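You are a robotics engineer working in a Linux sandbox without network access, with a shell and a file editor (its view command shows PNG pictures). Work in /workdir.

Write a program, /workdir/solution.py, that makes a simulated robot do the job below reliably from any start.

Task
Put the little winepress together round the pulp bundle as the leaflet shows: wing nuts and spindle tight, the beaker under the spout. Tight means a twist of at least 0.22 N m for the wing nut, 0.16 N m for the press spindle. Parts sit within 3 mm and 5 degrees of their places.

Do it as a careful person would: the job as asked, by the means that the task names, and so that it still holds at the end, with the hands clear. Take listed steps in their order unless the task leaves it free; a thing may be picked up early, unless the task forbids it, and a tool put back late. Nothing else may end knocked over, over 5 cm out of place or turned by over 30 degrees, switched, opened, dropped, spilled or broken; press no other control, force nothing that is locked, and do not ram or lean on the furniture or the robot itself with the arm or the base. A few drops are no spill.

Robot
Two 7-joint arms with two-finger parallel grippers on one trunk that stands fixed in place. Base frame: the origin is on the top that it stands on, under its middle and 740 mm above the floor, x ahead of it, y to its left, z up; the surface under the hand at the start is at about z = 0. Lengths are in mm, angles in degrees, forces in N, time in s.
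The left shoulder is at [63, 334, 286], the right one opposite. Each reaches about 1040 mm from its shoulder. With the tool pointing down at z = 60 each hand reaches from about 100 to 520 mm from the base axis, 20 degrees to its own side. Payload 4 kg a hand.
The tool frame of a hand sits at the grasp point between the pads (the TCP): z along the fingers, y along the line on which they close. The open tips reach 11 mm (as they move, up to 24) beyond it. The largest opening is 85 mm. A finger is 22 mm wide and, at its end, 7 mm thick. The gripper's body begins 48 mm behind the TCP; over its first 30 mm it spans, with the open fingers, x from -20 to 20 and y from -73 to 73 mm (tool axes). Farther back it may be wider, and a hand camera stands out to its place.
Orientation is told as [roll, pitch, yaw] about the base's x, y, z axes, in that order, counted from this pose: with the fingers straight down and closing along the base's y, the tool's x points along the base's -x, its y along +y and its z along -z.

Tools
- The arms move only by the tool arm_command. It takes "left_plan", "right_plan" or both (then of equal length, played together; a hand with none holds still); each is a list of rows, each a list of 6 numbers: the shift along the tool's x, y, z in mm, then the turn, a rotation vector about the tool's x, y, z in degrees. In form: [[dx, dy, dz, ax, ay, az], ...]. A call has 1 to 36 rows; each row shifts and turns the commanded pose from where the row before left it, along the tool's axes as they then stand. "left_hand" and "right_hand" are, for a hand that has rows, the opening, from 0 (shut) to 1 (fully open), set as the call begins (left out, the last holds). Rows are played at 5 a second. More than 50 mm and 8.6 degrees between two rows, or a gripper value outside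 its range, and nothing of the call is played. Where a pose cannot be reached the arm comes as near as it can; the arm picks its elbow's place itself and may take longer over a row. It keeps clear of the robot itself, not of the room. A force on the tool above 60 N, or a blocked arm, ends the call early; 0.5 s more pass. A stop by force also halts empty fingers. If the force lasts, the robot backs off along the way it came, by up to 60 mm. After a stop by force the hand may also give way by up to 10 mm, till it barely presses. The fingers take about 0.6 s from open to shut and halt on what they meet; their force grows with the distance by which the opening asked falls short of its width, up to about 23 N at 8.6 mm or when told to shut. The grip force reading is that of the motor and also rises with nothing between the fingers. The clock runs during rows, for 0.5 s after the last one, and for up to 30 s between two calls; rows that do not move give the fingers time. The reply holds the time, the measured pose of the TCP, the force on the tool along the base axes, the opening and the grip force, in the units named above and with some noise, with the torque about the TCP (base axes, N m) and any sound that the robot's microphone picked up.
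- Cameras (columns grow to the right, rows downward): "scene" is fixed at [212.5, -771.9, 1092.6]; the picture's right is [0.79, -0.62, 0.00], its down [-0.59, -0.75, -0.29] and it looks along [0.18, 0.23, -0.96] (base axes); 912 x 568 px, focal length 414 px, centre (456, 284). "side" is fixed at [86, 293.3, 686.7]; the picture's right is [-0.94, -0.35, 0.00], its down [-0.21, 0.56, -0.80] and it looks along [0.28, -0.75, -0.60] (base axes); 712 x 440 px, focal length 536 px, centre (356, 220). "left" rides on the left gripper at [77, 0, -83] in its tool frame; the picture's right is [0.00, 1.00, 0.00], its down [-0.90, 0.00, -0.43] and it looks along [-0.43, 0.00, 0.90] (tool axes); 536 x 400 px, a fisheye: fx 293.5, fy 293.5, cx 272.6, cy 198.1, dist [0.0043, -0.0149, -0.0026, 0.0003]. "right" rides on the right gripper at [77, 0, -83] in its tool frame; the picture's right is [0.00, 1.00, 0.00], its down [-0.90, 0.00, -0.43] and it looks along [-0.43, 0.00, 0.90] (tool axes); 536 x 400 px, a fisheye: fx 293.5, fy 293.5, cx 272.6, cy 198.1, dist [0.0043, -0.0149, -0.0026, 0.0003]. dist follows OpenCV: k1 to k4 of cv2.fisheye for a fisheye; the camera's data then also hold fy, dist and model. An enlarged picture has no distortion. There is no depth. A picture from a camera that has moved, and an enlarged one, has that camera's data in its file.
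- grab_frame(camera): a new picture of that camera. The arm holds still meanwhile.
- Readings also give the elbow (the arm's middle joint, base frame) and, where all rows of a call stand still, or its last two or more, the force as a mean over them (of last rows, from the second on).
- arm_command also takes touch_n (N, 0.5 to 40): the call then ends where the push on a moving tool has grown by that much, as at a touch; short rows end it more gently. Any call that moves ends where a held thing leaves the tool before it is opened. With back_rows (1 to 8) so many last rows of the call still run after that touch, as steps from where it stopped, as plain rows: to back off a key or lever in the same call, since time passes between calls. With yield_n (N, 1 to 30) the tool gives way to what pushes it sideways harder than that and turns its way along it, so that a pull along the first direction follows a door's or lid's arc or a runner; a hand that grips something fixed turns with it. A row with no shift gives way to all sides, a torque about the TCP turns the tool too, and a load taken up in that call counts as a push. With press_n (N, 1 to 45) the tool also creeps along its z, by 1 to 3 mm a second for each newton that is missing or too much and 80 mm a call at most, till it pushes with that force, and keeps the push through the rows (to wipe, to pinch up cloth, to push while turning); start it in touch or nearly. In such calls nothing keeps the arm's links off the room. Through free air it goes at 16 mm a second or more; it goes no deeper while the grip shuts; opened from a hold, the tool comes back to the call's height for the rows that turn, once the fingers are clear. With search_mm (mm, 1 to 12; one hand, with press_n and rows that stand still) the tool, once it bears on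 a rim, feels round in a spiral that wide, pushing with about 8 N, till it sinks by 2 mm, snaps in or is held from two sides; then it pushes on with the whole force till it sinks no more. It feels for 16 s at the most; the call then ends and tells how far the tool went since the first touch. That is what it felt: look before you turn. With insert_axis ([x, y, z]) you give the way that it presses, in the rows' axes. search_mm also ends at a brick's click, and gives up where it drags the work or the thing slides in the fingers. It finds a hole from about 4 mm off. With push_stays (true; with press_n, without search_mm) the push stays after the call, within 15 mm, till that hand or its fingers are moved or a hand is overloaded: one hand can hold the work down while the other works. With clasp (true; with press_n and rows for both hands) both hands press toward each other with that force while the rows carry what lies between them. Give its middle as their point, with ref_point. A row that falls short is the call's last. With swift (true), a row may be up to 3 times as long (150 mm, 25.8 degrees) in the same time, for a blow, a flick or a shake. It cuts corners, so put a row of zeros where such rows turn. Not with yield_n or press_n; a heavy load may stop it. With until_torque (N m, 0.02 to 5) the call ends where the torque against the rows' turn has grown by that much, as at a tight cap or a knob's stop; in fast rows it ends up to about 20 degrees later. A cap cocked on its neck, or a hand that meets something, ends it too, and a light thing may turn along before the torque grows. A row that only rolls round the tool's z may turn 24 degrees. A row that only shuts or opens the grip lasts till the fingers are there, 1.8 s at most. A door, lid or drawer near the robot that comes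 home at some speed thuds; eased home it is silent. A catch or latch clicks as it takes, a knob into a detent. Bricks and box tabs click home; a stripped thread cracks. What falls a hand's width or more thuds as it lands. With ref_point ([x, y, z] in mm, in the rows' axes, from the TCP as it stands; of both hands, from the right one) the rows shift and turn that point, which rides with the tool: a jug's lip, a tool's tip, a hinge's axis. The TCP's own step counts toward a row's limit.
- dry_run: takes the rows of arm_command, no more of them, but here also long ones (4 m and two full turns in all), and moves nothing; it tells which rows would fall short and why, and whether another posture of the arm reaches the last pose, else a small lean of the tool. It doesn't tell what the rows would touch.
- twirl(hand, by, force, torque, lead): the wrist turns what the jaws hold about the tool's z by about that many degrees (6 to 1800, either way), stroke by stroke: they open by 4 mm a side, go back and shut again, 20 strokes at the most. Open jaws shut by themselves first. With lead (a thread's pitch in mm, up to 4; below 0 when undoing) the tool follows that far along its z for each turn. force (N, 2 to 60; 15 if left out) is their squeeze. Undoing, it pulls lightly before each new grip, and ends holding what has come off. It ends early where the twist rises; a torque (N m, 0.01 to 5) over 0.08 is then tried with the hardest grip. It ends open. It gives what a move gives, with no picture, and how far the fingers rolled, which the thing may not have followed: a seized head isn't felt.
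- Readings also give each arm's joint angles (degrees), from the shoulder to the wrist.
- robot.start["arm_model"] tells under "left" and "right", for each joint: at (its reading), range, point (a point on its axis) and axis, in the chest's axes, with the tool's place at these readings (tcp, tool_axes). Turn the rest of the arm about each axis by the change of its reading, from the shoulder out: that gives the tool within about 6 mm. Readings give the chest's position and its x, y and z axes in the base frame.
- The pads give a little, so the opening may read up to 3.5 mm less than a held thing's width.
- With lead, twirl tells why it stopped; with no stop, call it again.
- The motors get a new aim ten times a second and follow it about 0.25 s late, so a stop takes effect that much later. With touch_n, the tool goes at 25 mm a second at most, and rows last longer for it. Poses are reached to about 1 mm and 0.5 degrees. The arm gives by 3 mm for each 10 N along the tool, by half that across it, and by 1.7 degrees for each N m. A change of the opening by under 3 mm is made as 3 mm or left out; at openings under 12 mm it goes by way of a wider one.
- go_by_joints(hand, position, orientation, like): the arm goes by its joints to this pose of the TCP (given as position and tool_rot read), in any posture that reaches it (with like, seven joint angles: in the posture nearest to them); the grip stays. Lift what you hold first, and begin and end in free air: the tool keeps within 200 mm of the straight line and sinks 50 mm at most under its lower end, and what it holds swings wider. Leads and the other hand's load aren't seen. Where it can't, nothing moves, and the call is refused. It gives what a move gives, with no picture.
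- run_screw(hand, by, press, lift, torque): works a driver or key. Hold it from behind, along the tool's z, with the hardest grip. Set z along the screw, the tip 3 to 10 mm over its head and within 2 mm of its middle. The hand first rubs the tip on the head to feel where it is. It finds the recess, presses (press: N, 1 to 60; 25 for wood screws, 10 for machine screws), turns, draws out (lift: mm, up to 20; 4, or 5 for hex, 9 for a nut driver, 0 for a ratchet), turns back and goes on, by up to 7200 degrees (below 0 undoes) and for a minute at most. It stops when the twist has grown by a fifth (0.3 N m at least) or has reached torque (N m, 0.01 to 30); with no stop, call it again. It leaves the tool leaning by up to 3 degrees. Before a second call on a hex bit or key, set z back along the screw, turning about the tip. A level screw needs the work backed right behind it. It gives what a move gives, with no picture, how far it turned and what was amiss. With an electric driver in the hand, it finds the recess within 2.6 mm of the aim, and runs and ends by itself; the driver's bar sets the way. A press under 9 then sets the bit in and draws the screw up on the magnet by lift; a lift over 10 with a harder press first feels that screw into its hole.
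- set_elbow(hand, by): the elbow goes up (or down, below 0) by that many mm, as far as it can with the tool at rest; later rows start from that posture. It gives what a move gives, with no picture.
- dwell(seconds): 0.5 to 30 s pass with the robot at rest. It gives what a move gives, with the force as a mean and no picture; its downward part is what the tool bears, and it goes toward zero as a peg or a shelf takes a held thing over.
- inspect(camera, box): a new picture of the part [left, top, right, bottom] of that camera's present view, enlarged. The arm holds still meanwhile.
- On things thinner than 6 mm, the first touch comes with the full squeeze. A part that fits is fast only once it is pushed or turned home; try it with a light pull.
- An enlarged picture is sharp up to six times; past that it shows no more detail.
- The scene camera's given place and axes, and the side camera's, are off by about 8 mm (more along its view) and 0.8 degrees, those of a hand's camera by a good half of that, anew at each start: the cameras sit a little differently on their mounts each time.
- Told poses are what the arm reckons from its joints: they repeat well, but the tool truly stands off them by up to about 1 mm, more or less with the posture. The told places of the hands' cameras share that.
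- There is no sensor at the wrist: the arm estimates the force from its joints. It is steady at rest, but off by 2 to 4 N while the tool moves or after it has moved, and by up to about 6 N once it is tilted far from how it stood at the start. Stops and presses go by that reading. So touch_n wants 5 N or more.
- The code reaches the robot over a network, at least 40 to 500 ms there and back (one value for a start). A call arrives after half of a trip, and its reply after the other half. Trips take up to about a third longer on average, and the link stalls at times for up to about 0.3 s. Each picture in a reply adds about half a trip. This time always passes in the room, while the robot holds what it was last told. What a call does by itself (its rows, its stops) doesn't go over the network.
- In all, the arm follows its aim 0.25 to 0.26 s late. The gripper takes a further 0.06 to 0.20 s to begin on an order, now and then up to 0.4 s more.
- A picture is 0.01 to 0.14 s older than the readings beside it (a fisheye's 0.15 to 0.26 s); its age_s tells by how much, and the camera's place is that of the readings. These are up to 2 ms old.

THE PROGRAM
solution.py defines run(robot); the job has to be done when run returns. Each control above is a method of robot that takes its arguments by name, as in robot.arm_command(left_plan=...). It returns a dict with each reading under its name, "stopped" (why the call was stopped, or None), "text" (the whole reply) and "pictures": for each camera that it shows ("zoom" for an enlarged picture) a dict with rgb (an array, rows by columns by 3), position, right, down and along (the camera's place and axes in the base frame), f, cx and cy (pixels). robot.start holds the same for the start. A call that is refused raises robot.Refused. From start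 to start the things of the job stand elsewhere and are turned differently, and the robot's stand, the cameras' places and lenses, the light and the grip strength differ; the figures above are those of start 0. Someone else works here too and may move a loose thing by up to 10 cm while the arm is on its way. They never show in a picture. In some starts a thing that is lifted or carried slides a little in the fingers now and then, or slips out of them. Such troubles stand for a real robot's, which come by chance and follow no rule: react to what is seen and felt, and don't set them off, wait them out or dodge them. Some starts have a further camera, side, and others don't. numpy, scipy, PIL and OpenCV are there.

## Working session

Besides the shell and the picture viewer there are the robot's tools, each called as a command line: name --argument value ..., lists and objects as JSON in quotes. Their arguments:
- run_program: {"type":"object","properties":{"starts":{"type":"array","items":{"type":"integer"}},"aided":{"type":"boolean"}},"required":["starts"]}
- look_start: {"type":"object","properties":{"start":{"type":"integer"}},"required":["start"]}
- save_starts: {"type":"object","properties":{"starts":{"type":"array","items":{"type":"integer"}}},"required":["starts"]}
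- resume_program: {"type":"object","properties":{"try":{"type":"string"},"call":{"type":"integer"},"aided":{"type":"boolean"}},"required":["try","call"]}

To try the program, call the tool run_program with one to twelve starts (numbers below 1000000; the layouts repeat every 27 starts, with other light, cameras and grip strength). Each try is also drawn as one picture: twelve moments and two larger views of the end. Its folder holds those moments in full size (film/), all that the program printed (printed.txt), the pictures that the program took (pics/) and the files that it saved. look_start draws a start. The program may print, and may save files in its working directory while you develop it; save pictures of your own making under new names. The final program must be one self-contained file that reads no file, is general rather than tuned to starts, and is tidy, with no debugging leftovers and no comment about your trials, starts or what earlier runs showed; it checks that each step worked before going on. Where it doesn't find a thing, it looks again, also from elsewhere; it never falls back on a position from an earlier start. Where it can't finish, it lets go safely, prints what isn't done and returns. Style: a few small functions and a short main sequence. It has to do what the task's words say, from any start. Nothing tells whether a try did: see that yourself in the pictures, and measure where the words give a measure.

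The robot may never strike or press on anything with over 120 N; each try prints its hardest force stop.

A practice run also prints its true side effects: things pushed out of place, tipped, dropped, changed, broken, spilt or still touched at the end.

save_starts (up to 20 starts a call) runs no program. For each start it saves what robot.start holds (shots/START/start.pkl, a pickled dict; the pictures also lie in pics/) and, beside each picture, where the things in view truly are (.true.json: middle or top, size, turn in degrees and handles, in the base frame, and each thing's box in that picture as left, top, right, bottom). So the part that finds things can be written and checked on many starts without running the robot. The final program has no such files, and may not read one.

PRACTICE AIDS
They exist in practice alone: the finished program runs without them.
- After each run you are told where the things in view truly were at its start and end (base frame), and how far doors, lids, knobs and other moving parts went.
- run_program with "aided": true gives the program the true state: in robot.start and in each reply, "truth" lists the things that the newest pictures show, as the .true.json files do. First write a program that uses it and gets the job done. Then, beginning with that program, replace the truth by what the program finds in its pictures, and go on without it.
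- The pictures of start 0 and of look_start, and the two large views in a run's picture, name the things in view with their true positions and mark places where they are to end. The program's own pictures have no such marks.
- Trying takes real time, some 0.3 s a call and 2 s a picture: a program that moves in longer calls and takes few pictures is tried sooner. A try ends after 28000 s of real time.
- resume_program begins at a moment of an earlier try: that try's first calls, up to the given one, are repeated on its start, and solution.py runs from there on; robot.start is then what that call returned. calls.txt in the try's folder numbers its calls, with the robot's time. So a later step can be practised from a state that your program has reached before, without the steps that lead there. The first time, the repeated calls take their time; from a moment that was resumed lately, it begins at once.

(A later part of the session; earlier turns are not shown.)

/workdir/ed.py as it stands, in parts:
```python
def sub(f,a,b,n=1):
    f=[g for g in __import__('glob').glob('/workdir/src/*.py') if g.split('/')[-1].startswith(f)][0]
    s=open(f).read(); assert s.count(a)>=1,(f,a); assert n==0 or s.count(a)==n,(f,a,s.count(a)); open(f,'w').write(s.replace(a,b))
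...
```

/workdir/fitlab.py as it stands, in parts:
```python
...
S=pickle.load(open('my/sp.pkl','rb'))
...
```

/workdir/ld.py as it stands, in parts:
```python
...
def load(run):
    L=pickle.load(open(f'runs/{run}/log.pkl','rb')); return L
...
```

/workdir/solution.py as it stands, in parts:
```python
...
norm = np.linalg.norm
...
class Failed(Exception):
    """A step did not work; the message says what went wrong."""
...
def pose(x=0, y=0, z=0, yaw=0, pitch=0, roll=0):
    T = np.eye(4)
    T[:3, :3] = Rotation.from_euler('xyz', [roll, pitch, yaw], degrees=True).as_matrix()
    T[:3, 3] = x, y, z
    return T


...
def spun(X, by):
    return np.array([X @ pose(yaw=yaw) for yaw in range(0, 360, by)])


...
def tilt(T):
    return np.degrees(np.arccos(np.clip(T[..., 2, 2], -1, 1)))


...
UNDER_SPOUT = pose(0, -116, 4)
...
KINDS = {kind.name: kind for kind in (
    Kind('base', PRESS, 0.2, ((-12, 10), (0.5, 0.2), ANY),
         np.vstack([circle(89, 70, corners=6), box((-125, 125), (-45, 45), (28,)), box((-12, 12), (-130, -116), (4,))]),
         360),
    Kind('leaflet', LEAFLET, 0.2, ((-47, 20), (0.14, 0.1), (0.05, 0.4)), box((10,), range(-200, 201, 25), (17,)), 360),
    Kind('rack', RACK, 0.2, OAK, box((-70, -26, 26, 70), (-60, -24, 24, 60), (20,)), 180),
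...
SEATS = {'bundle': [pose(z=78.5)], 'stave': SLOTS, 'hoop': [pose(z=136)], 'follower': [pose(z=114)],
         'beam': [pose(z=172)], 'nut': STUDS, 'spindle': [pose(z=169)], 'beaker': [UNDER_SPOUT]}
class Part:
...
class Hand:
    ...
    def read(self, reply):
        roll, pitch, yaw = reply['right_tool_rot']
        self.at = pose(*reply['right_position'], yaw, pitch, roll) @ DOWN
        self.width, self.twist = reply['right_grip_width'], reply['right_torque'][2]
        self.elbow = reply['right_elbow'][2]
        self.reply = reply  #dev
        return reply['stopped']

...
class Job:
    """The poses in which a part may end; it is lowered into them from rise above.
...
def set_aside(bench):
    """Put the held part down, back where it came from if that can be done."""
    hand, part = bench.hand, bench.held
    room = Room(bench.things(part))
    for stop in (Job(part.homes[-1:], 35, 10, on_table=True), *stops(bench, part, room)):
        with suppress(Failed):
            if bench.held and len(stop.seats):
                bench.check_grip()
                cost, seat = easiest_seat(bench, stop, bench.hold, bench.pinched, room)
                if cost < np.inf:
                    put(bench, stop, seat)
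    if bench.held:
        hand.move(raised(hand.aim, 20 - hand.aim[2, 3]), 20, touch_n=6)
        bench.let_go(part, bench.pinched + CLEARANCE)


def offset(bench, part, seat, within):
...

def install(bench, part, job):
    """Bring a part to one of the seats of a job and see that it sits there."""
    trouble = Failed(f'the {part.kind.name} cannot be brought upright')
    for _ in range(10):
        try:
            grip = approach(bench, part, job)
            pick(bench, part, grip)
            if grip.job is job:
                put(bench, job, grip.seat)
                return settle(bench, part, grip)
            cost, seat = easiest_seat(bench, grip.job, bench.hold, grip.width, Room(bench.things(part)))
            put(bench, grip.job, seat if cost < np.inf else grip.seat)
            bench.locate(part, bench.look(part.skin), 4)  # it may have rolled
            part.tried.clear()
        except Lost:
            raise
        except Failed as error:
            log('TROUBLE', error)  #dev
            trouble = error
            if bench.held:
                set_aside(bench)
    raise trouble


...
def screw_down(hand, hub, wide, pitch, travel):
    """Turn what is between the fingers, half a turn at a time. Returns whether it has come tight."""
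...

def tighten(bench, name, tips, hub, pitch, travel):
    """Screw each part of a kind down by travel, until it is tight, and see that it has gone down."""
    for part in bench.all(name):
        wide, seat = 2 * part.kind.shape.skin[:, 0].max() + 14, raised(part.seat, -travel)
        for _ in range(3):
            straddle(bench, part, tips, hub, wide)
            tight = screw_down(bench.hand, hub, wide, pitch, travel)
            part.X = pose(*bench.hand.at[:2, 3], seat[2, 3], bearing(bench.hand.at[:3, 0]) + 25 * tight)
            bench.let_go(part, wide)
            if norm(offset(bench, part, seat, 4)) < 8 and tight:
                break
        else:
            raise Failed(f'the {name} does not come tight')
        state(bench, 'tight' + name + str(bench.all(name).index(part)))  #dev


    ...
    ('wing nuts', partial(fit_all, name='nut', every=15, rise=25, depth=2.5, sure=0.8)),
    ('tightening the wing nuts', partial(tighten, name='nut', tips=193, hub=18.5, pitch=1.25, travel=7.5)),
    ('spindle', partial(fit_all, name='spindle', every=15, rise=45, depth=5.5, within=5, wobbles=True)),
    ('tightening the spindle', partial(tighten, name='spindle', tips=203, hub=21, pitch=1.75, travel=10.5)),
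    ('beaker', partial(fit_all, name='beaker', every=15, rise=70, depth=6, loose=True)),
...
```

View /workdir/my/m.png

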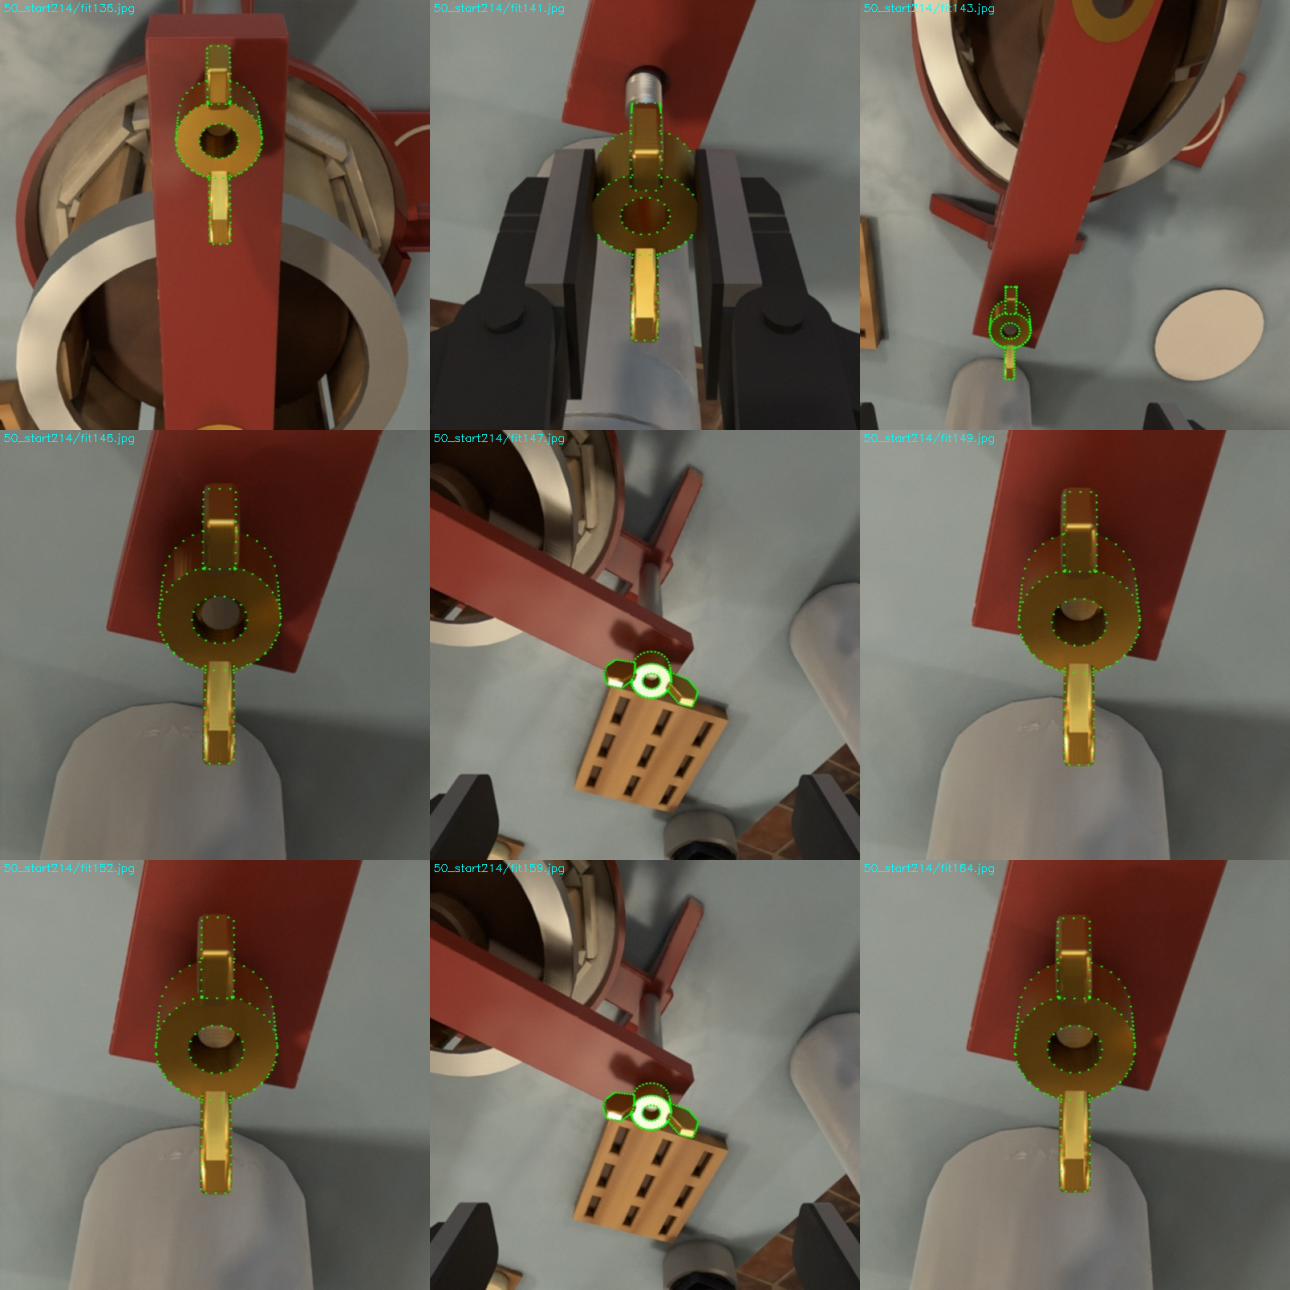

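```bash
cd /workdir; cat src/50_bench.py; sed -n 1,400p src/40_motion.py
```

```text
# ---------------------------------------------------------------- looking and travelling

def lookouts(again):
    """High poses from which the hand camera sees the whole table; other ones for a second look."""
    stand = pose(400, 0, 350, 270, 15) if again else pose(380, 0, 400, 90, 15)
    return [pose(*SHOULDER[:2], yaw=swing) @ stand @ DOWN for swing in range(-88 if again else -75, 76, 27)]


class Bench:
    """The hand, and what is known of the things on the table."""

    def __init__(self, robot):
        self.robot, self.hand = robot, Hand(robot)
        self.lens = robot.start['pictures']['right']
        View.mount, View.error = inv(self.hand.at) @ camera_pose(self.lens), np.eye(4)
        self.parts, self.first_views, self.open_spots = [], [], []
        self.table = self.end = None  # the table's colour, and the y at which this job's part of it ends
        self.held = self.hold = self.pinched = None  # the part in the fingers, its pose there and their opening

    @property
    def base(self):
        return self.parts[0]

    def all(self, name):
        return [part for part in self.parts if part.kind.name == name]

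    def things(self, *but):
        return [(TRUNK, np.eye(4))] + [(part.kind.shape, part.X) for part in self.parts if part not in but]

    def near(self, X, reach, *but):
        """The things that may hide something at X."""
        return [(shape, Y) for shape, Y in self.things(*but)[1:]
                if norm(placed(Y, shape.skin)[:, :2] - X[:2, 3], axis=1).min() < reach]

    def racked(self, part):
        pockets = self.all('rack')[0].X @ POCKETS
        return (part.kind.name == 'stave' and part is not self.held and tilt(part.X) < 10
                and norm((pockets - part.X)[:, :3, 3], axis=1).min() < 12)

    def riders(self, stand):
        """A thing and the parts that move with it."""
        return [part for part in self.parts if part is stand or stand is self.base and part.done
                or stand.kind.name == 'rack' and self.racked(part)]

    def look(self, points=None):
        """A new picture: enlarged round the points, if they take up a small part of it."""
        size = np.array(self.lens['rgb'].shape[1::-1])
        camera = self.hand.at @ View.mount
        uv = [0 * size, size] if points is None else to_pixels(self.lens, placed(inv(camera), points))
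        low, high = np.clip([np.min(uv, 0) - 20, np.max(uv, 0) + 20], 0, size)
        half = max(50, *(high - low) / 2)
        if half > 180:
            reply = self.robot.grab_frame(camera='right')
        else:
            middle = np.clip((low + high) / 2, half, size - half)
            reply = self.robot.inspect(camera='right', box=[int(n) for n in (*middle - half, *middle + half)])
        load = [(self.held.kind.shape, self.hold)] if self.held and points is None else []
        return View(next(iter(reply['pictures'].values())), self.hand.width, load)

    def travel(self, goal, width=None):
        """Take the hand and what it holds to goal, clear of all things."""
        hand, room = self.hand, Room(self.things(self.held))
        points = np.vstack([gripper(round(w)).skin for w in (hand.width, width or hand.width)]
                           + ([placed(self.hold, self.held.kind.shape.skin)] if self.held else []))
        hand.lift_elbow()
        if norm(gap(hand.aim, hand.at)) > 2:  # a push leaves the aim uncertain
            hand.aim = hand.at
        for attempt in range(2):
            cost, path = min(((room.cost(path, points), path) for path in routes(hand.aim, goal)), key=itemgetter(0))
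            log('  travel', show(goal @ DOWN), 'cost', cost, len(path), 'top', path[:, 2, 3].max().round())  #dev
            if cost < np.inf and hand.can_follow(path):
                stopped = hand.play([*path[1:], goal], width)
                if stopped:
                    raise Failed(stopped)
                if norm(gap(hand.at, goal)) < 4:
                    return hand.lift_elbow()
            if not attempt:
                self.unfold(goal)
        raise Failed('the arm has no way there')

    def aside(self, X):
        """The shift that takes a part at X out from under the spout; none if it is not there."""
        under = norm((self.base.X @ UNDER_SPOUT - X)[:3, 3]) < 30
        return pose(*-28 * under * self.base.X[:3, 1])

    def check_grip(self):
        """Make sure that the held part is still between the fingers."""
        if self.hand.width < self.pinched * 0.4:
            part, self.held = self.held, None
            part.X = self.hand.at @ self.hold
            self.search(part)
            raise Failed(f'the {part.kind.name} has slipped out')

    def let_go(self, part, width):
        """Open the fingers to that width and draw them back from a part."""
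        if self.held:
            part.X, self.held = self.hand.at @ self.hold, None
        self.hand.grip(width)
        back = self.hand.aim @ pose(z=-22 * (tilt(self.hand.aim) < 140))  # leaning fingers may be under a handle
        self.hand.play(through([self.hand.aim, *way_out(back, self.aside(part.X), 15, HOVER)], 20))
        self.hand.grip(85)

    def unfold(self, goal):
        """Rise and take an easy posture: high above goal, or else on the hand's own side."""
        hand = self.hand
        hand.move(raised(hand.aim, max(0, 380 - hand.aim[2, 3])))
        _, swing, *_, yaw = to_polar(hand.aim)
        for polar in (overhead(to_polar(goal), 400, 0), (310, swing, 400, 0, 0, yaw)):
            with suppress(Failed):
                return hand.go_by_joints(from_polar(polar))
        log('UNFOLD by rows')  #dev
        straight = pose(*SHOULDER[:2], yaw=swing) @ pose(550, 0, 420, pitch=-55)  # here a flipped wrist turns back
        hand.move(straight @ pose(yaw=yaw - swing) @ DOWN)
        hand.go_by_joints(straight @ pose(yaw=180) @ DOWN)

    def park_left(self):
        """Take the left arm out of the way."""
        x, y, z = self.robot.start['left_position']
        corners = np.array([pose(x, y, z), pose(460, y, 420), pose(380, 330, 450, 30), pose(150, 680, 450, 100)]) @ DOWN
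        path = np.concatenate([corners[:1], through(corners, 45)])
        reply = self.robot.arm_command(left_plan=gap(path[:-1], path[1:]).tolist())
        if reply['left_position'][1] < 330:
            raise Failed('the left arm does not get out of the way')

    def overview(self, again=False):
        """Wide pictures of the whole table."""
        views = []
        for T in lookouts(again)[::1 if bearing(self.hand.aim[:3, 3] - SHOULDER) < 0 else -1]:
            self.travel(T, None if self.held else 85)
            views.append(self.look())
        return views

    def guesses(self, kind, chart, lost):
        """Poses that a part of that kind may have, each with how far off it may be."""
        holder, places = HOLDERS.get(kind.name, ('', ()))
        poses = chart.matches(kind, lost) + [stand.X @ X for stand in self.all(holder) for X in places]
        if kind.name == 'base':
            poses = np.concatenate([spun(X, 180) for X in poses[:2]])  # only the spout tells its front from its back
        seats = [self.base.X @ seat for seat in SEATS.get(kind.name, ()) if lost]
        return [(X, 3) for X in poses] + [(X, 2 if kind.period else 15) for X in seats]

    def find(self, name, chart, last):
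        """The pose at which a chart best shows a further part of that kind, or None; it was last seen at last."""
        kind, found = KINDS[name], [(0.06, None)]
        for X, reach in self.guesses(kind, chart, last is not None):
            others = self.near(X, 150)
            views = clearest(chart.views, placed(X, kind.shape.skin[::5]), others)
            if name == 'base':
                X, quality = fit(PRESS, X, views[:1], (6, 6, 5, 0.7, 0.7, 3))
            else:
                X, quality = kind.fit(X, views, others, reach)
            if name == 'leaflet' and X[:2, 0] @ X[:2, 3] < 300:
                continue  # it stands behind the work and faces the robot
            if all(norm(part.centre - kind.centre(X)) > 18 for part in self.all(name)):
                away = 0 if last is None else norm((X - last)[:2, 3])
                found.append((quality * chart.likeness(kind, X) / (1 + (away / 400) ** 2), X))
                log('  candidate', name, show(X), round(quality, 2), round(found[-1][0], 2))  #dev
        return max(found, key=itemgetter(0))[1]

    def discover(self, name, chart, last=None):
        """The pose of a further part of that kind; what the chart does not show is looked for from elsewhere."""
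        X = self.find(name, chart, last)
        if X is None:
            X = self.find(name, Chart(self.overview(again=True), self.things(), chart.news), last)
        if X is None:
            raise Lost(f'the {name} is not to be seen')
        log('found', name, show(X))  #dev
        return X

    def take_stock(self, again):
        """Find the press, the parts and what is in the way, and calibrate the camera."""
        self.parts, self.first_views = [], self.overview(again)
        for names in (('base', 'leaflet'),
                      ('rack', 'block', 'beam', 'hoop', 'follower', 'bundle', 'beaker', 'spindle', 'nut', 'nut')):
            chart = Chart(self.first_views, self.things())
            for name in names:
                self.parts.append(Part(KINDS[name], self.discover(name, chart)))
            if 'base' in names:
                self.calibrate(self.base)
        self.open_spots, self.table = chart.open_spots(), chart.table
        self.end = max(part.skin[:, 1].max() for part in self.parts[2:]) + 70
        self.parts += [Part(KINDS['stave'], self.all('rack')[0].X @ pocket) for pocket in POCKETS]

    def survey(self):
        """Clear the view and take stock; if that fails, once more from elsewhere."""
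        self.park_left()
        self.hand.go_by_joints(lookouts(False)[1])
        try:
            self.take_stock(again=False)
        except Failed:
            self.take_stock(again=True)

    def search(self, part):
        """Find a part that is not where it was thought to be; returns how far from there it is."""
        log('SEARCH', part.kind.name)  #dev
        part.searches += 1
        if part.searches > 10:
            raise Lost(f'the {part.kind.name} is lost')
        views, known, riders = self.overview(), self.parts, self.riders(part)
        self.parts = [other for other in known if other not in riders and other is not self.held]
        try:
            chart, earlier = Chart(views, self.things()), Chart(self.first_views, self.things())
            chart.news = partial(chart.changes, earlier=earlier, X=part.X, reach=part.kind.radius + 30, end=self.end)
            X = self.discover(part.kind.name, chart, part.X)
        finally:
            self.parts = known
        if tilt(X) < 45:
            X = min(spun(X, part.kind.period or 360), key=lambda X: norm(gap(part.X, X)))
        before, shift = part.centre, X @ inv(part.X)
        for rider in riders:
            rider.X = shift @ rider.X
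        if part.kind.pinches:
            self.scan(part)
        return norm(part.centre - before)

    def peer(self, part):
        """Go to where the hand camera sees most of what lies round a part, and take a picture of that."""
        poses = np.array([pose(*part.centre, yaw, lean) @ DOWN @ pose(z=-back)
                          for yaw, lean, back in product(range(0, 360, 30), (15, -10, -30), (100, 170, 240))])
        things, ring = Group(self.near(part.X, 150, part) + self.things()[:1]), circle(25, 0, corners=8) + part.centre
        hidden = np.array([things.hides(ring, eye, 0).mean() for eye in (poses @ View.mount)[:, :3, 3]])
        costs = effort(poses, Room(self.things()), 72, np.eye(4), 0) + 6 * hidden + poses[:, 2, 3] / 150
        with suppress(Failed):
            self.travel(poses[costs.argmin()], 85)
        return self.look(circle(50 + part.kind.radius, 0) + part.centre)

    def resting_spots(self, part, view):
        """The places round a part, on the table or on top of things, at which a view could show it."""
        spots = box(range(-48, 49, 3), range(-48, 49, 3), (0,)) + part.centre * (1, 1, 0)
        tops = np.median(Room(self.things(part)).height(spots[:, None] + circle(9, 0, corners=6)), axis=1) - 1
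        spots = np.vstack([spots, (spots + np.outer(tops, (0, 0, 1)))[tops > 2]])
        for twin in self.all(part.kind.name):
            spots = spots[(norm(spots[:, :2] - twin.centre[:2], axis=1) > 15) | (twin is part)]
        return spots[view.shows(spots + (0, 0, 10), self.near(part.X, 150, part))]

    def scan(self, part):
        """Look for a part round where it was, however it may rest there; returns whether it was found."""
        def tint(poses):
            colours = sample(view.image, view.pixels(poses, kind.spots)) - self.table
            return kind.likeness(colours, tilt(poses[0]) > 45).mean(1)

        kind, view, others, found = part.kind, self.peer(part), self.near(part.X, 150, part), []
        spots, blur = self.resting_spots(part, view), 1.3 * view.lens['f'] / norm(view.camera[:3, 3] - part.centre)
        for X in kind.stances(True, 5) if len(spots) else ():
            poses = step(np.hstack([spots, 0 * spots])) @ X
            points, normals = view.edges(kind.shape, pose(*part.centre) @ X, ())
            scores = agreement([view], [(points[::3], normals[::3])], poses, blur) * tint(poses)
            found.append((scores.max(), poses[scores.argmax()]))
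        fits = [kind.fit(X, [view], others, 3, 3) for _, X in sorted(found, key=itemgetter(0))[-6:]]
        for X, quality in sorted(fits, key=lambda fitted: -fitted[1] * tint(fitted[0][None])[0])[:1]:
            log('SCAN', kind.name, round(quality, 2), tint(X[None]).round(2), show(X)); keep(view, kind.shape, X, others)  #dev
            if quality > kind.match and tint(X[None]) > 0.15:
                part.X = min(spun(X, kind.period or 360), key=lambda X: norm(gap(part.X, X)))
                return True
        return False

    def seek(self, part):
        """Find a part anew, round where it was or else anywhere; returns how much its pose has changed."""
        before = part.X
        if not self.scan(part):
            self.search(part)
        return norm(gap(before, part.X))

    def sight(self, part, reach):
        """Put the pose of a part right by a close look, or else seek it; returns whether it was there."""
        view, rack = self.look(part.skin), self.all('rack')[0]
        if self.racked(part):
            self.check_stand(rack, view)
        seen = self.locate(part, view, reach)
        if not seen and not (self.racked(part) and self.search(rack) > 8):
            self.seek(part)
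        return seen

    def locate(self, part, view, reach=2, slack=None):
        """Put the pose of a part right by a close view; returns whether it is there."""
        kind, others = part.kind, self.near(part.X, 150, part)
        doubts = [(reach, slack), (9, 2), (4, 10)]
        if self.racked(part) or part.done:
            doubts = [(2, 2, 20) if part.done else (1.5, slack)]
        X, quality = narrowest((kind.fit(part.X, [view], others, *doubt) for doubt in doubts), 1.3 * kind.match)
        log('locate', part.kind.name, round(quality, 2), show(X), 'moved', gap(part.X, X)); keep(view, part.kind.shape, X, self.near(part.X, 150, part))  #dev
        if quality > kind.match:
            part.X = X
        return quality > kind.match

    def check_hold(self, view):
        """Put right how the held part sits in the fingers; returns whether it shows there."""
        kind, pivot = self.held.kind, view.tool @ pose(z=15)
        fits = (fit(kind.shape, view.tool @ self.hold, [view], (slide, 0.7, slide, skew, swing, skew), (), pivot)
                for slide, swing, skew in ((1.3, 1, 0.8), (3, 4, 1), (6, 8, 1), (5, 18, 9)))
        X, quality = narrowest(fits, 1.5 * kind.match)
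        log('hold', kind.name, round(quality, 2), 'moved', gap(pivot, X @ inv(view.tool @ self.hold) @ pivot)); keep(view, kind.shape, X, ())  #dev
        if quality > kind.match:
            self.hold = inv(view.tool) @ X
        return quality > kind.match

    def check_stand(self, stand, view, *loose):
        """Put right where the press or the rack stands, with all that it holds; returns whether it is there."""
        riders = [part for part in self.riders(stand) if part not in loose]
        group = Group([(part.kind.shape, inv(stand.X) @ part.X) for part in riders])
        others = [(part.kind.shape, part.X) for part in loose]
        others += [(self.held.kind.shape, view.tool @ self.hold)] if self.held else []
        fits = (fit(group, raised(stand.X, -stand.X[2, 3]), [view], (far, far, 1, 0, 0, turn), others)
                for far, turn in ((1.5, 0.3), (6, 2)))
        X, quality = narrowest(fits, 1.6 * stand.kind.match)
        log('press' if stand is self.base else 'rack', round(quality, 2), 'moved', gap(stand.X, X)); keep(view, group, X, others)  #dev
        shift = X @ inv(stand.X)
        for part in riders if quality > stand.kind.match else ():
            part.X = shift @ part.X
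        return quality > stand.kind.match

    def calibrate(self, base):
        """Look at the press from several sides, to learn its place and how the camera sits."""
        views, swing = [], bearing(base.X[:3, 3] - SHOULDER)
        for yaw, height in ((35, 330), (95, 190), (155, 330), (215, 190), (275, 330)):
            T = pose(*base.X[:2, 3], height, swing + yaw) @ pose(-30, 0, 0, 0, 10) @ DOWN
            if strain(T) < 1.5:
                self.travel(T)
                views.append(self.look(placed(base.X, np.vstack([circle(95, 70), circle(30, 4, 0, -116)]))))
        fingers = finger_faces(self.hand.grip(20))
        close_up = self.look(placed(self.hand.at, fingers.marks[:, :3]))
        base.X, base.done = calibrate(views, base.X, close_up, fingers), True


# ---------------------------------------------------------------- the arm

SHOULDER = np.array([60, -330, 286])
UPPER_ARM, FOREARM, HAND = 421, 314, 310
MAP_CORNER, MAP_CELL, MAP_SIZE = np.array([-200, -1200]), 2, (900, 600)


def joints(T):
    """The joint angles (7 x ...) at which the arm reaches tool poses T with its elbow up."""
    def turn(a, b, axis):
        return np.arctan2((np.cross(a, b) * axis).sum(-1), (a * b).sum(-1))

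    way = T[..., :3, 2]
    wrist = T[..., :3, 3] - HAND * way - SHOULDER
    span = norm(wrist, axis=-1)
    swing = np.arctan2(wrist[..., 1], wrist[..., 0])
    elbow = np.arccos(np.clip((span ** 2 - UPPER_ARM ** 2 - FOREARM ** 2) / (2 * UPPER_ARM * FOREARM), -1, 1))
    lift = np.arccos(wrist[..., 2] / span) - np.arctan2(FOREARM * np.sin(elbow), UPPER_ARM + FOREARM * np.cos(elbow))
    out = np.sin(lift + elbow)
    forearm = np.stack([out * np.cos(swing), out * np.sin(swing), np.cos(lift + elbow)], -1)
    across = np.stack([-np.sin(swing), np.cos(swing), 0 * swing], -1)
    hinge = np.cross(forearm, way)
    bend = np.arctan2(norm(hinge, axis=-1), (forearm * way).sum(-1))
    return np.degrees([swing, lift, 0 * swing, elbow, turn(across, hinge, -forearm), bend,
                       turn(hinge, -T[..., :3, 1], -way)])


def strain(T):
    """How awkward tool poses are for the arm: infinite out of reach, 0 in easy reach."""
    swing, _, _, elbow, twist, bend, spin = joints(T)
    slack = np.array([(143.5 - elbow) / 10, (elbow - 10) / 25, (113 - bend) / 15, (bend - 12) / 15,
                      (150 - abs(twist)) / 50, (165 - abs(spin)) / 50, (150 - abs(swing)) / 30])
    return np.where(slack.min(0) > 0, (np.clip(1 - slack, 0, 1) ** 2).sum(0), np.inf)


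def line(A, B, mm=45, degrees=8):
    """Poses after A on the straight way to B."""
    d = gap(A, B)
    count = int(max(norm(d[:3]) / mm, norm(d[3:]) / degrees)) + 1
    return A @ step(np.outer(np.arange(1, count + 1) / count, d))


def through(corners, mm):
    return np.concatenate([line(A, B, mm) for A, B in zip(corners, corners[1:])])


def way_out(T, aside, first, rise):
    """The corners of a way from T: up by first, to the side by the shift aside, and on up to rise."""
    return [T, raised(T, first), aside @ raised(T, first), aside @ raised(T, rise)]


def to_polar(T):
    """A tool pose as radius and bearing from the shoulder, height, lean about x and y, and yaw."""
    offset, axis = T[:3, 3] - SHOULDER, np.cross([0, 0, -1], T[:3, 2])
    lean = axis / (norm(axis) + 1e-9) * (180 - tilt(T))
    yaw = bearing((inv(step([0, 0, 0, *lean])) @ T @ DOWN)[:3, 0])
    return np.array([norm(offset[:2]), bearing(offset), T[2, 3], lean[0], lean[1], yaw])


def from_polar(p):
    r, swing, z, lean_x, lean_y, yaw = np.transpose(p)
    x, y, o = SHOULDER[0] + r * np.cos(np.radians(swing)), SHOULDER[1] + r * np.sin(np.radians(swing)), 0 * r
    return step(np.stack([x, y, z, lean_x, lean_y, o], -1)) @ step(np.stack([o, o, o, o, o, yaw], -1)) @ DOWN


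def overhead(p, height, lean):
    """Polar pose p lifted to height, with that share of its lean, and drawn into easy reach."""
    p = np.array([p[0], p[1], max(p[2], height), p[3] * lean, p[4] * lean, p[5]])
    radii = p[0] + np.array(sorted(range(-250, 251, 10), key=abs))
    elbows = joints(from_polar([[r, *p[1:]] for r in radii]))[3]
    p[0] = radii[np.argmax((elbows > 22) & (elbows < 141) & (radii > 130))]
    return p


def routes(A, B):
    """Ways from A to B: up, round the shoulder and down again."""
    a, b = to_polar(A), to_polar(B)
    for height, lean, wrap in product((0, 160, 230, 290, 350, 400), (1, 0), (0, 360, -360)):
        end = b + [0, 0, 0, 0, 0, wrap]
        if abs(end[5] - a[5]) > 400:
            continue
        corners, path = [a, overhead(a, height, lean), overhead(end, height, lean), end], [A[None]]
        for p, q in zip(corners, corners[1:]):
            fine = from_polar(np.linspace(p, q, 9))
            d = gap(fine[:-1], fine[1:])
            count = int(np.ceil(8 * max(norm(d[:, :3], axis=1).max() / 45, norm(d[:, 3:], axis=1).max() / 8.2) - 0.01))
            path += [from_polar(np.linspace(p, q, count + 1))] * (count > 0)
        yield np.concatenate(path)


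class Room:
    """How high things stand on the table, as a map with a close margin and one with a wide one."""

    def __init__(self, things):
        self.easiest = {}  # the seats that were worked out in this room
        heights = np.zeros(MAP_SIZE, np.float32)
        solids = [placed(X, solid) for shape, X in things for solid in shape.solids]
        for solid in sorted(solids, key=lambda s: s[:, 2].max()):
            cells = np.round((solid[:, :2] - MAP_CORNER) / MAP_CELL).astype(np.int32)
            cv2.fillConvexPoly(heights, cv2.convexHull(cells), float(solid[:, 2].max()))
        self.close, self.wide = (cv2.dilate(heights, cv2.getStructuringElement(cv2.MORPH_ELLIPSE, (n, n))) + above
                                 for n, above in ((3, 1), (17, 14)))

    def height(self, points, wide=False):
        cells = np.round((points[..., :2] - MAP_CORNER) / MAP_CELL).astype(int)
        cells = np.clip(cells, 0, np.array(MAP_SIZE[::-1]) - 1)
        return (self.wide if wide else self.close)[cells[..., 1], cells[..., 0]]

    def hits(self, T, points, wide=False):
        """Whether the points, carried to each of the poses T, would touch anything."""
        at = placed(T, points)
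        return (at[..., 2] < self.height(at, wide)).any(-1)

    def cost(self, path, points):
        """The length of a path, with more for close passes; infinite if it is barred."""
        if np.isinf(strain(path[2:])).any() or (abs(np.diff(joints(path[2:])[[4, 6]])) > 60).any():
            return np.inf
        fine = (path[:-1, None] @ step(gap(path[:-1], path[1:])[:, None] * [[0], [1 / 3], [2 / 3]])).reshape(-1, 4, 4)
        clear_of_ends = np.minimum(*(norm(gap(end, fine), axis=1) for end in path[[0, -1]]))
        if self.hits(fine[clear_of_ends > 12], points).any():
            return np.inf
        return len(path) + 3 * self.hits(fine[clear_of_ends > 40], points, wide=True).sum()


class Hand:
    """The right hand: where it is, where it was sent, and its moves."""

    def __init__(self, robot):
        self.robot = robot
        self.read(robot.start)
        self.aim = self.at

    def read(self, reply):
        roll, pitch, yaw = reply['right_tool_rot']
        self.at = pose(*reply['right_position'], yaw, pitch, roll) @ DOWN
        self.width, self.twist = reply['right_grip_width'], reply['right_torque'][2]
        self.elbow = reply['right_elbow'][2]
        self.reply = reply  #dev
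        return reply['stopped']

    def rows(self, path):
        """The rows that lead through the poses of path, rounded as the arm takes them, and where they end."""
        rows, T = [], self.aim
        for goal in path:
            row = gap(T, goal)
            rows.append(row[:3].round(1).tolist() + row[3:].round(2).tolist())
            T = T @ step(rows[-1])
        return rows, T

    def play(self, path, width=None, **options):
        """Run through the poses of path. Returns why the move was stopped, or None."""
        if width is not None:
            options['right_hand'] = width / 85
        for first in range(0, len(path), 36):
            start, part = self.aim, path[first:first + 36]
            rows, end = self.rows(part)
            stopped = self.read(self.robot.arm_command(right_plan=rows, **options))
            self.aim = end
            trace(self, len(part), options)  #dev
            if stopped and 'measured one' not in stopped:
                fine = np.concatenate([line(A, B, 0.2, 0.2) for A, B in zip([start, *part], part)])
                self.aim = fine[norm(gap(self.at, fine), axis=1).argmin()]
            if 'measured one' in (stopped or '') or norm(gap(self.aim, self.at)) > 9:
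                self.aim = self.at
            if stopped:
                return stopped
        return None

    def move(self, goal, mm=45, wait=0, **options):
        """Go straight to goal, by mm in each row, and stay for wait rows."""
        return self.play([*line(self.aim, goal, mm), *[goal] * wait], **options)

    def roll(self, angle, pace, sink=0, wait=0, **options):
        """After wait rows, turn clockwise about the tool's axis by pace in each row, and sink along it."""
        shares = [0] * wait + [*np.linspace(0, 1, int(abs(angle) / pace) + 2)[1:]]
        return self.play([self.aim @ pose(z=sink * share, yaw=angle * share) for share in shares], **options)

    def toward(self, goal):
        """The aim that brings the hand to a goal near by, given how it now stands off its aim."""
        return self.aim @ inv(self.at) @ goal

    def grip(self, width):
        self.play([self.aim], width)
        return self.width

    def press(self, path, **options):
        """Run through the poses of path while bearing down lightly."""
        stopped = self.play(path, press_n=8, insert_axis=(-self.aim[2, :3]).tolist(), **options)
        self.aim = self.at
        return stopped

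    def feel(self):
        """Bear down on a rim and feel round for the hole. Returns whether the hand was felt to sink."""
        stopped = self.press([self.aim], search_mm=6)
        log('FEEL', self.reply['text'].split('\n')[-1], '|', self.reply['stopped'])  #dev
        return 'sank' in (stopped or '')

    def lift_elbow(self):
        """Bring the elbow back up if it has sunk to one side."""
        sunk = SHOULDER[2] + UPPER_ARM * np.cos(np.radians(joints(self.at)[1])) - self.elbow
        if sunk > 60:
            with suppress(self.robot.Refused):
                self.read(self.robot.set_elbow(hand='right', by=round(sunk)))
            log('ELBOW', round(sunk), self.elbow); trace(self, 0, 'elbow')  #dev

    def can_follow(self, path):
        every = len(path) // 36 + 1
        reply = self.robot.dry_run(right_plan=self.rows(path[::-1][::every][::-1])[0])
        if 'fall short' in reply['text']: log('  dry run:', reply['text'][:300])  #dev
        return 'fall short' not in reply['text']

    def go_by_joints(self, goal):
        """Go to goal, in free air, and end with the elbow up."""
        turn = Rotation.from_matrix((goal @ DOWN)[:3, :3]).as_euler('xyz', degrees=True)
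        try:
            stopped = self.read(self.robot.go_by_joints(
                hand='right', position=goal[:3, 3].tolist(), orientation=turn.tolist(), like=joints(goal).tolist()))
        except self.robot.Refused as error:
            log('REFUSED', str(error)[:300], show(goal @ DOWN), joints(goal))  #dev
            raise Failed(error)
        self.aim = self.at if stopped else goal
        trace(self, 0, 'joints')  #dev
```

```bash
cd /workdir; grep -n "class Failed" -B1 -A8 src/*.py; grep -n "class Job" -A32 src/55_grips.py; grep -l "UNFOLD" runs/050_*/log.txt; cat ed.py build.py; grep -n "^SEATS" -A10 src/35_parts.py; grep -n "def state" -A14 src/dev.py
```

```text
src/10_geometry.py-21-
src/10_geometry.py:22:class Failed(Exception):
src/10_geometry.py-23-    """A step did not work; the message says what went wrong."""
src/10_geometry.py-24-
src/10_geometry.py-25-
src/10_geometry.py-26-class Lost(Failed):
src/10_geometry.py-27-    """A part cannot be found or reached, so that trying again at once is of no use."""
src/10_geometry.py-28-
src/10_geometry.py-29-
src/10_geometry.py-30-# ---------------------------------------------------------------- geometry
11:class Job:
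12-    """The poses in which a part may end; it is lowered into them from rise above.
13-
14-    They ride with the press unless they are on_table. The part may be let go from drop above them and
15-    tipped by cant, or where it stops within depth of them (within sure, unless it was felt in), and has to
16-    sit no more than within to their side. A loose part can be slid about there; one that wobbles
17-    is let go with fully open fingers.
18-    """
19-
20-    def __init__(self, seats, rise, depth, sure=None, within=3, drop=0, cant=np.eye(4), loose=False, wobbles=False,
21-                 on_table=False):
22-        self.seats, self.rise, self.depth, self.sure = np.array(seats), rise, depth, sure or depth
23-        self.within, self.drop, self.cant, self.loose, self.on_table = within, drop, cant, loose, on_table
24-        self.wobbles = wobbles
25-        self.extra = 0  # what each seat costs beyond the effort of working there
26-
27-    def frame(self, bench):
28-        return np.eye(4) if self.on_table else bench.base.X
29-
30-    def release(self, bench, seat):
31-        """The pose in which a part is let go for a seat."""
32-        return raised(self.frame(bench) @ seat @ self.cant, self.drop)
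33-
34-
35-def grips(kind, pinches, X):
36-    """The tool poses from which a part at X can be pinched, each with the width to expect."""
37-    for frame, width, depth, most in pinches:
38-        C = X @ frame
39-        most = 10 if abs(C[2, 1]) > 0.23 else most  # the corner of a leaning pad misses a slanting part
40-        for side, lean in product((1, -1) if abs(C[2, 1]) < 0.45 else (), range(-most, most + 1, 5)):
41-            level = pose(*C[:3, 3], bearing(side * C[:3, 1]) - 90)
42-            sin, cos = abs(np.sin(np.radians(lean))), np.cos(np.radians(lean))
43-            x = min(0.15 * abs(lean), 11 - depth * sin)  # towards the lower corner of the leaning pad
runs/050_start160/log.txt
runs/050_start187/log.txt
def sub(f,a,b,n=1):
    f=[g for g in __import__('glob').glob('/workdir/src/*.py') if g.split('/')[-1].startswith(f)][0]
    s=open(f).read(); assert s.count(a)>=1,(f,a); assert n==0 or s.count(a)==n,(f,a,s.count(a)); open(f,'w').write(s.replace(a,b))
def between(f,a,b,new):
    """replace from a up to (not including) b"""
    f=[g for g in __import__('glob').glob('/workdir/src/*.py') if g.split('/')[-1].startswith(f)][0]
    s=open(f).read(); i=s.index(a); j=s.index(b,i+1) if b else len(s); open(f,'w').write(s[:i]+new+s[j:])
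import glob,sys,re
# build.py [final] | build.py testfile
parts=[open(f).read() for f in sorted(glob.glob('src/[0-9]*.py'))]
src=''.join(parts)
if sys.argv[1:]==['final']:
    src=''.join(l for l in src.splitlines(True) if '#dev' not in l)
else:
    src+='\n\n'+open('src/dev.py').read()+''.join('\n\n'+open(f).read() for f in sys.argv[1:])
open('solution.py','w').write(src); compile(src,'solution.py','exec'); print(len(src.splitlines()),'lines')
93:SEATS = {'bundle': [pose(z=78.5)], 'stave': SLOTS, 'hoop': [pose(z=136)], 'follower': [pose(z=114)],
94-         'beam': [pose(z=172)], 'nut': STUDS, 'spindle': [pose(z=169)], 'beaker': [UNDER_SPOUT]}
95-
96-
97-class Part:
98-    def __init__(self, kind, X):
99-        self.kind, self.X = kind, X
100-        self.seat, self.done, self.searches = None, False, 0
101-        self.homes, self.tried = [], []  # where on the table it was taken from; the grips that were tried on it
102-
103-    @property
15:def state(b, tag):  #dev
16-    pickle.dump(([(p.kind.name, p.X, p.done, p.homes, p.seat) for p in b.parts], View.error, View.mount, []), open(f'state_{tag}.pkl', 'wb')); log('STATE', tag, 't', b.hand.reply['time'])  #dev
17-_search, _N, CAP = Bench.search, [], [7]  #dev
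18-def _capped(self, part):  #dev
19-    _N.append(1)  #dev
20-    if len(_N) > CAP[0]: raise Lost('dev cap on searches')  #dev
21-    return _search(self, part)  #dev
22-Bench.search = _capped  #dev
```

```bash
cd /workdir; cat > e.py <<'EOF'
exec(open('ed.py').read())
sub('10', '''class Lost(Failed):''', '''class Slipped(Failed):
    """A part has left the fingers, and has been found again."""


class Lost(Failed):''')
sub('50', "raise Failed(f'the {part.kind.name} has slipped out')", "raise Slipped(f'the {part.kind.name} has slipped out')")
sub('35', "'beaker': [UNDER_SPOUT]}\n", "'beaker': [UNDER_SPOUT]}\nTHREADS = {'nut': (1.25, 7.5), 'spindle': (1.75, 10.5)}  # the pitch, and how far below its seat the part is tight\n")
sub('60', '''def install(bench, part, job):''', '''def on_thread(bench, part, job):
    """Whether a nut or the spindle has stayed upright on the thread of a seat; if so, that is its seat."""
    if part.kind.name in THREADS and tilt(part.X) < 8:
        for seat in job.seats:
            shift = (part.X - bench.base.X @ seat)[:3, 3]
            if norm(shift[:2]) < 5 and -THREADS[part.kind.name][1] < shift[2] < 1:
                part.done, part.seat = True, seat
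    return part.done


def install(bench, part, job):''')
sub('60', '''            if bench.held:
                set_aside(bench)
    raise trouble''', '''            if bench.held:
                set_aside(bench)
            elif isinstance(error, Slipped) and on_thread(bench, part, job):
                return None
    raise trouble''')
sub('60', '''def tighten(bench, name, tips, hub, pitch, travel):
    """Screw each part of a kind down by travel, until it is tight, and see that it has gone down."""
''', '''def tighten(bench, name, tips, hub):
    """Screw each part of a kind down its thread, until it is tight, and see that it has gone down."""
    pitch, travel = THREADS[name]
''')
sub('60', "            tight = screw_down(bench.hand, hub, wide, pitch, travel)\n", "            tight = screw_down(bench.hand, hub, wide, pitch, min(travel, part.X[2, 3] - seat[2, 3] + 1))\n")
sub('60', "tips=193, hub=18.5, pitch=1.25, travel=7.5)", "tips=193, hub=18.5)")
sub('60', "tips=203, hub=21, pitch=1.75, travel=10.5)", "tips=203, hub=21)")
EOF
python3 e.py; python3 build.py; cat > t_ot.py <<'EOF'
import pickle, types, numpy as np
import solution as S
parts = pickle.load(open('runs/050_start214/state_nut0.pkl','rb'))[0]
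base = S.Part(S.KINDS['base'], parts[0][1])
bench = types.SimpleNamespace(base=base)
job = S.Job(np.concatenate([S.spun(s, 15) for s in S.SEATS['nut']]), 25, 2.5)
print([(base.X @ s)[:3,3].round(1) for s in S.SEATS['nut']])
for p in ([254.8,-296.6,194.3],[254.4,-296.2,193.6],[270,-296,191],[254,-298,0]):
    part = S.Part(S.KINDS['nut'], S.pose(*p, 12))
    print(p, S.on_thread(bench, part, job), None if part.seat is None else part.seat[:3,3])
EOF
python3 t_ot.py; grep -h "locate spindle" runs/050_start18[0-2]/log.txt | tail -12; grep -h -B3 "^stroke 0 " runs/050_start1[78]*/log.txt | grep locate | cut -c1-70 | head -5;  for s in 177 178 179 180; do grep -B6 "^stroke 0 " runs/050_start$s/log.txt | grep locate | cut -c1-70; done
```

```text
1709 lines
[array([ 255.4, -300.1,  197.8]), array([ 505.4, -297.8,  198.1])]
[254.8, -296.6, 194.3] True [-125.     0.   197.5]
[254.4, -296.2, 193.6] True [-125.     0.   197.5]
[270, -296, 191] False None
[254, -298, 0] False None
locate spindle 0.39 [ 401.5 -526.2  170.5    0.1    0.8  116.2] moved [-0.1 -0.6  0.  -0.9  0.6  3.1]
locate spindle 0.47 [ 400.7 -526.4  159.3   -0.8   -1.   -66.2] moved [ 0.2 -0.7  0.8 -0.8 -0.9 -6.4]
locate spindle 0.47 [ 369.7 -879.5    5.1    3.2    1.5  -99.7] moved [-3.7  4.5  1.1  2.8  1.1 -1.9]
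locate spindle 0.49 [ 369.8 -881.3    4.4    3.7    0.1  -99.1] moved [ 1.7  0.4 -0.7  0.4 -1.4  0.6]
locate spindle 0.5 [ 391.8 -514.4  170.4    1.1   -0.1 -119.4] moved [-0.9 -0.5  0.5  1.  -0.1  0. ]
locate spindle 0.48 [ 392.4 -513.9  172.     0.1    0.7 -119.7] moved [-0.7  0.3  1.7 -1.   0.8 -0.3]
locate spindle 0.54 [ 393.7 -514.6  159.7   -1.6   -1.1   60.2] moved [-0.7 -1.7  1.2 -1.7 -1.  -7.1]
locate spindle 0.29 [  72.9 -675.     9.9   91.7    4.   -66.7] moved [-7.6  0.2 -3.7 -1.5  2.6 -0.4]
locate spindle 0.37 [  73.1 -675.3    9.6   90.2    6.9  -68. ] moved [ 0.4 -0.3 -0.1 -1.4 -1.3 -3. ]
locate spindle 0.39 [ 403.5 -523.   168.5   -0.4    0.6  113.8] moved [-0.8  0.8  0.4 -0.4  0.4  2.2]
locate spindle 0.36 [ 403.8 -527.4  169.9    1.2    2.3  118.2] moved [-4.1  1.4  1.4  1.4  1.7  4.4]
locate spindle 0.48 [ 403.8 -525.9  159.8   -1.1   -0.8  -61.6] moved [ 1.3 -1.7  1.3 -1.1 -0.8 -7.8]
locate nut 0.49 [ 410.3 -397.2  197.1    0.2    0.9  164.8] moved [-0.
locate nut 0.47 [ 413.8 -646.6  197.4    0.2   -0.9  -44.1] moved [ 0.
locate spindle 0.38 [ 412.8 -522.5  171.     1.     0.2  -51.1] moved 
locate nut 0.49 [ 383.4 -414.5  198.    -0.6    1.   166.2] moved [-0.
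locate nut 0.47 [ 379.4 -165.8  197.7   -0.3    0.3 -149.3] moved [-0.
locate spindle 0.46 [ 382.8 -289.2  171.2   -0.2   -0.3   91.5] moved 
locate nut 0.46 [ 381.3 -327.   197.3    0.6    0.3  176.1] moved [-0.
locate nut 0.48 [ 362.9 -576.7  196.9    0.2    1.3  145.6] moved [-2.
locate spindle 0.39 [ 372.6 -452.7  171.1    0.     0.1  -53.4] moved 
locate nut 0.47 [ 378.3 -647.6  196.3   -0.2    1.   140.6] moved [-0.
locate nut 0.48 [ 421.3 -401.4  196.3   -0.5   -0.1  -12.4] moved [-0.
locate spindle 0.39 [ 401.5 -526.2  170.5    0.1    0.8  116.2] moved 
```

```bash
cd /workdir; python3 - <<'EOF'
exec(open('ed.py').read())
sub('60', "< shift[2] < 1:", "< shift[2] < 2:")
EOF
python3 build.py final; cp solution.py final_051.py; rm -rf src_051; cp -r src src_051; awk 'length>120' solution.py | wc -l; grep -n "log(\|keep(\|trace(\|#dev\|state(\|open(\|pickle" solution.py; python3 -m pyflakes solution.py 2>&1 | head; python3 -c "import solution"; head -32 solution.py
```

```text
1650 lines
0
321:        self.image = np.log(picture['rgb'].astype(np.float32) + 25)
python3.13: No module named pyflakes
"""Put the little winepress together with the right arm, guided by its hand camera.

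Parts are found by matching their edges to pictures. Poses are 4 x 4 matrices; lengths are
in mm and angles in degrees. A part's origin is the middle of its underside.
"""
from collections import namedtuple
from contextlib import suppress
from functools import lru_cache, partial
from itertools import product
from operator import itemgetter

import cv2
import numpy as np
from scipy.optimize import least_squares
from scipy.spatial import ConvexHull
from scipy.spatial.transform import Rotation

norm = np.linalg.norm
inv = np.linalg.inv


class Failed(Exception):
    """A step did not work; the message says what went wrong."""


class Slipped(Failed):
    """A part has left the fingers, and has been found again."""


class Lost(Failed):
    """A part cannot be found or reached, so that trying again at once is of no use."""
```

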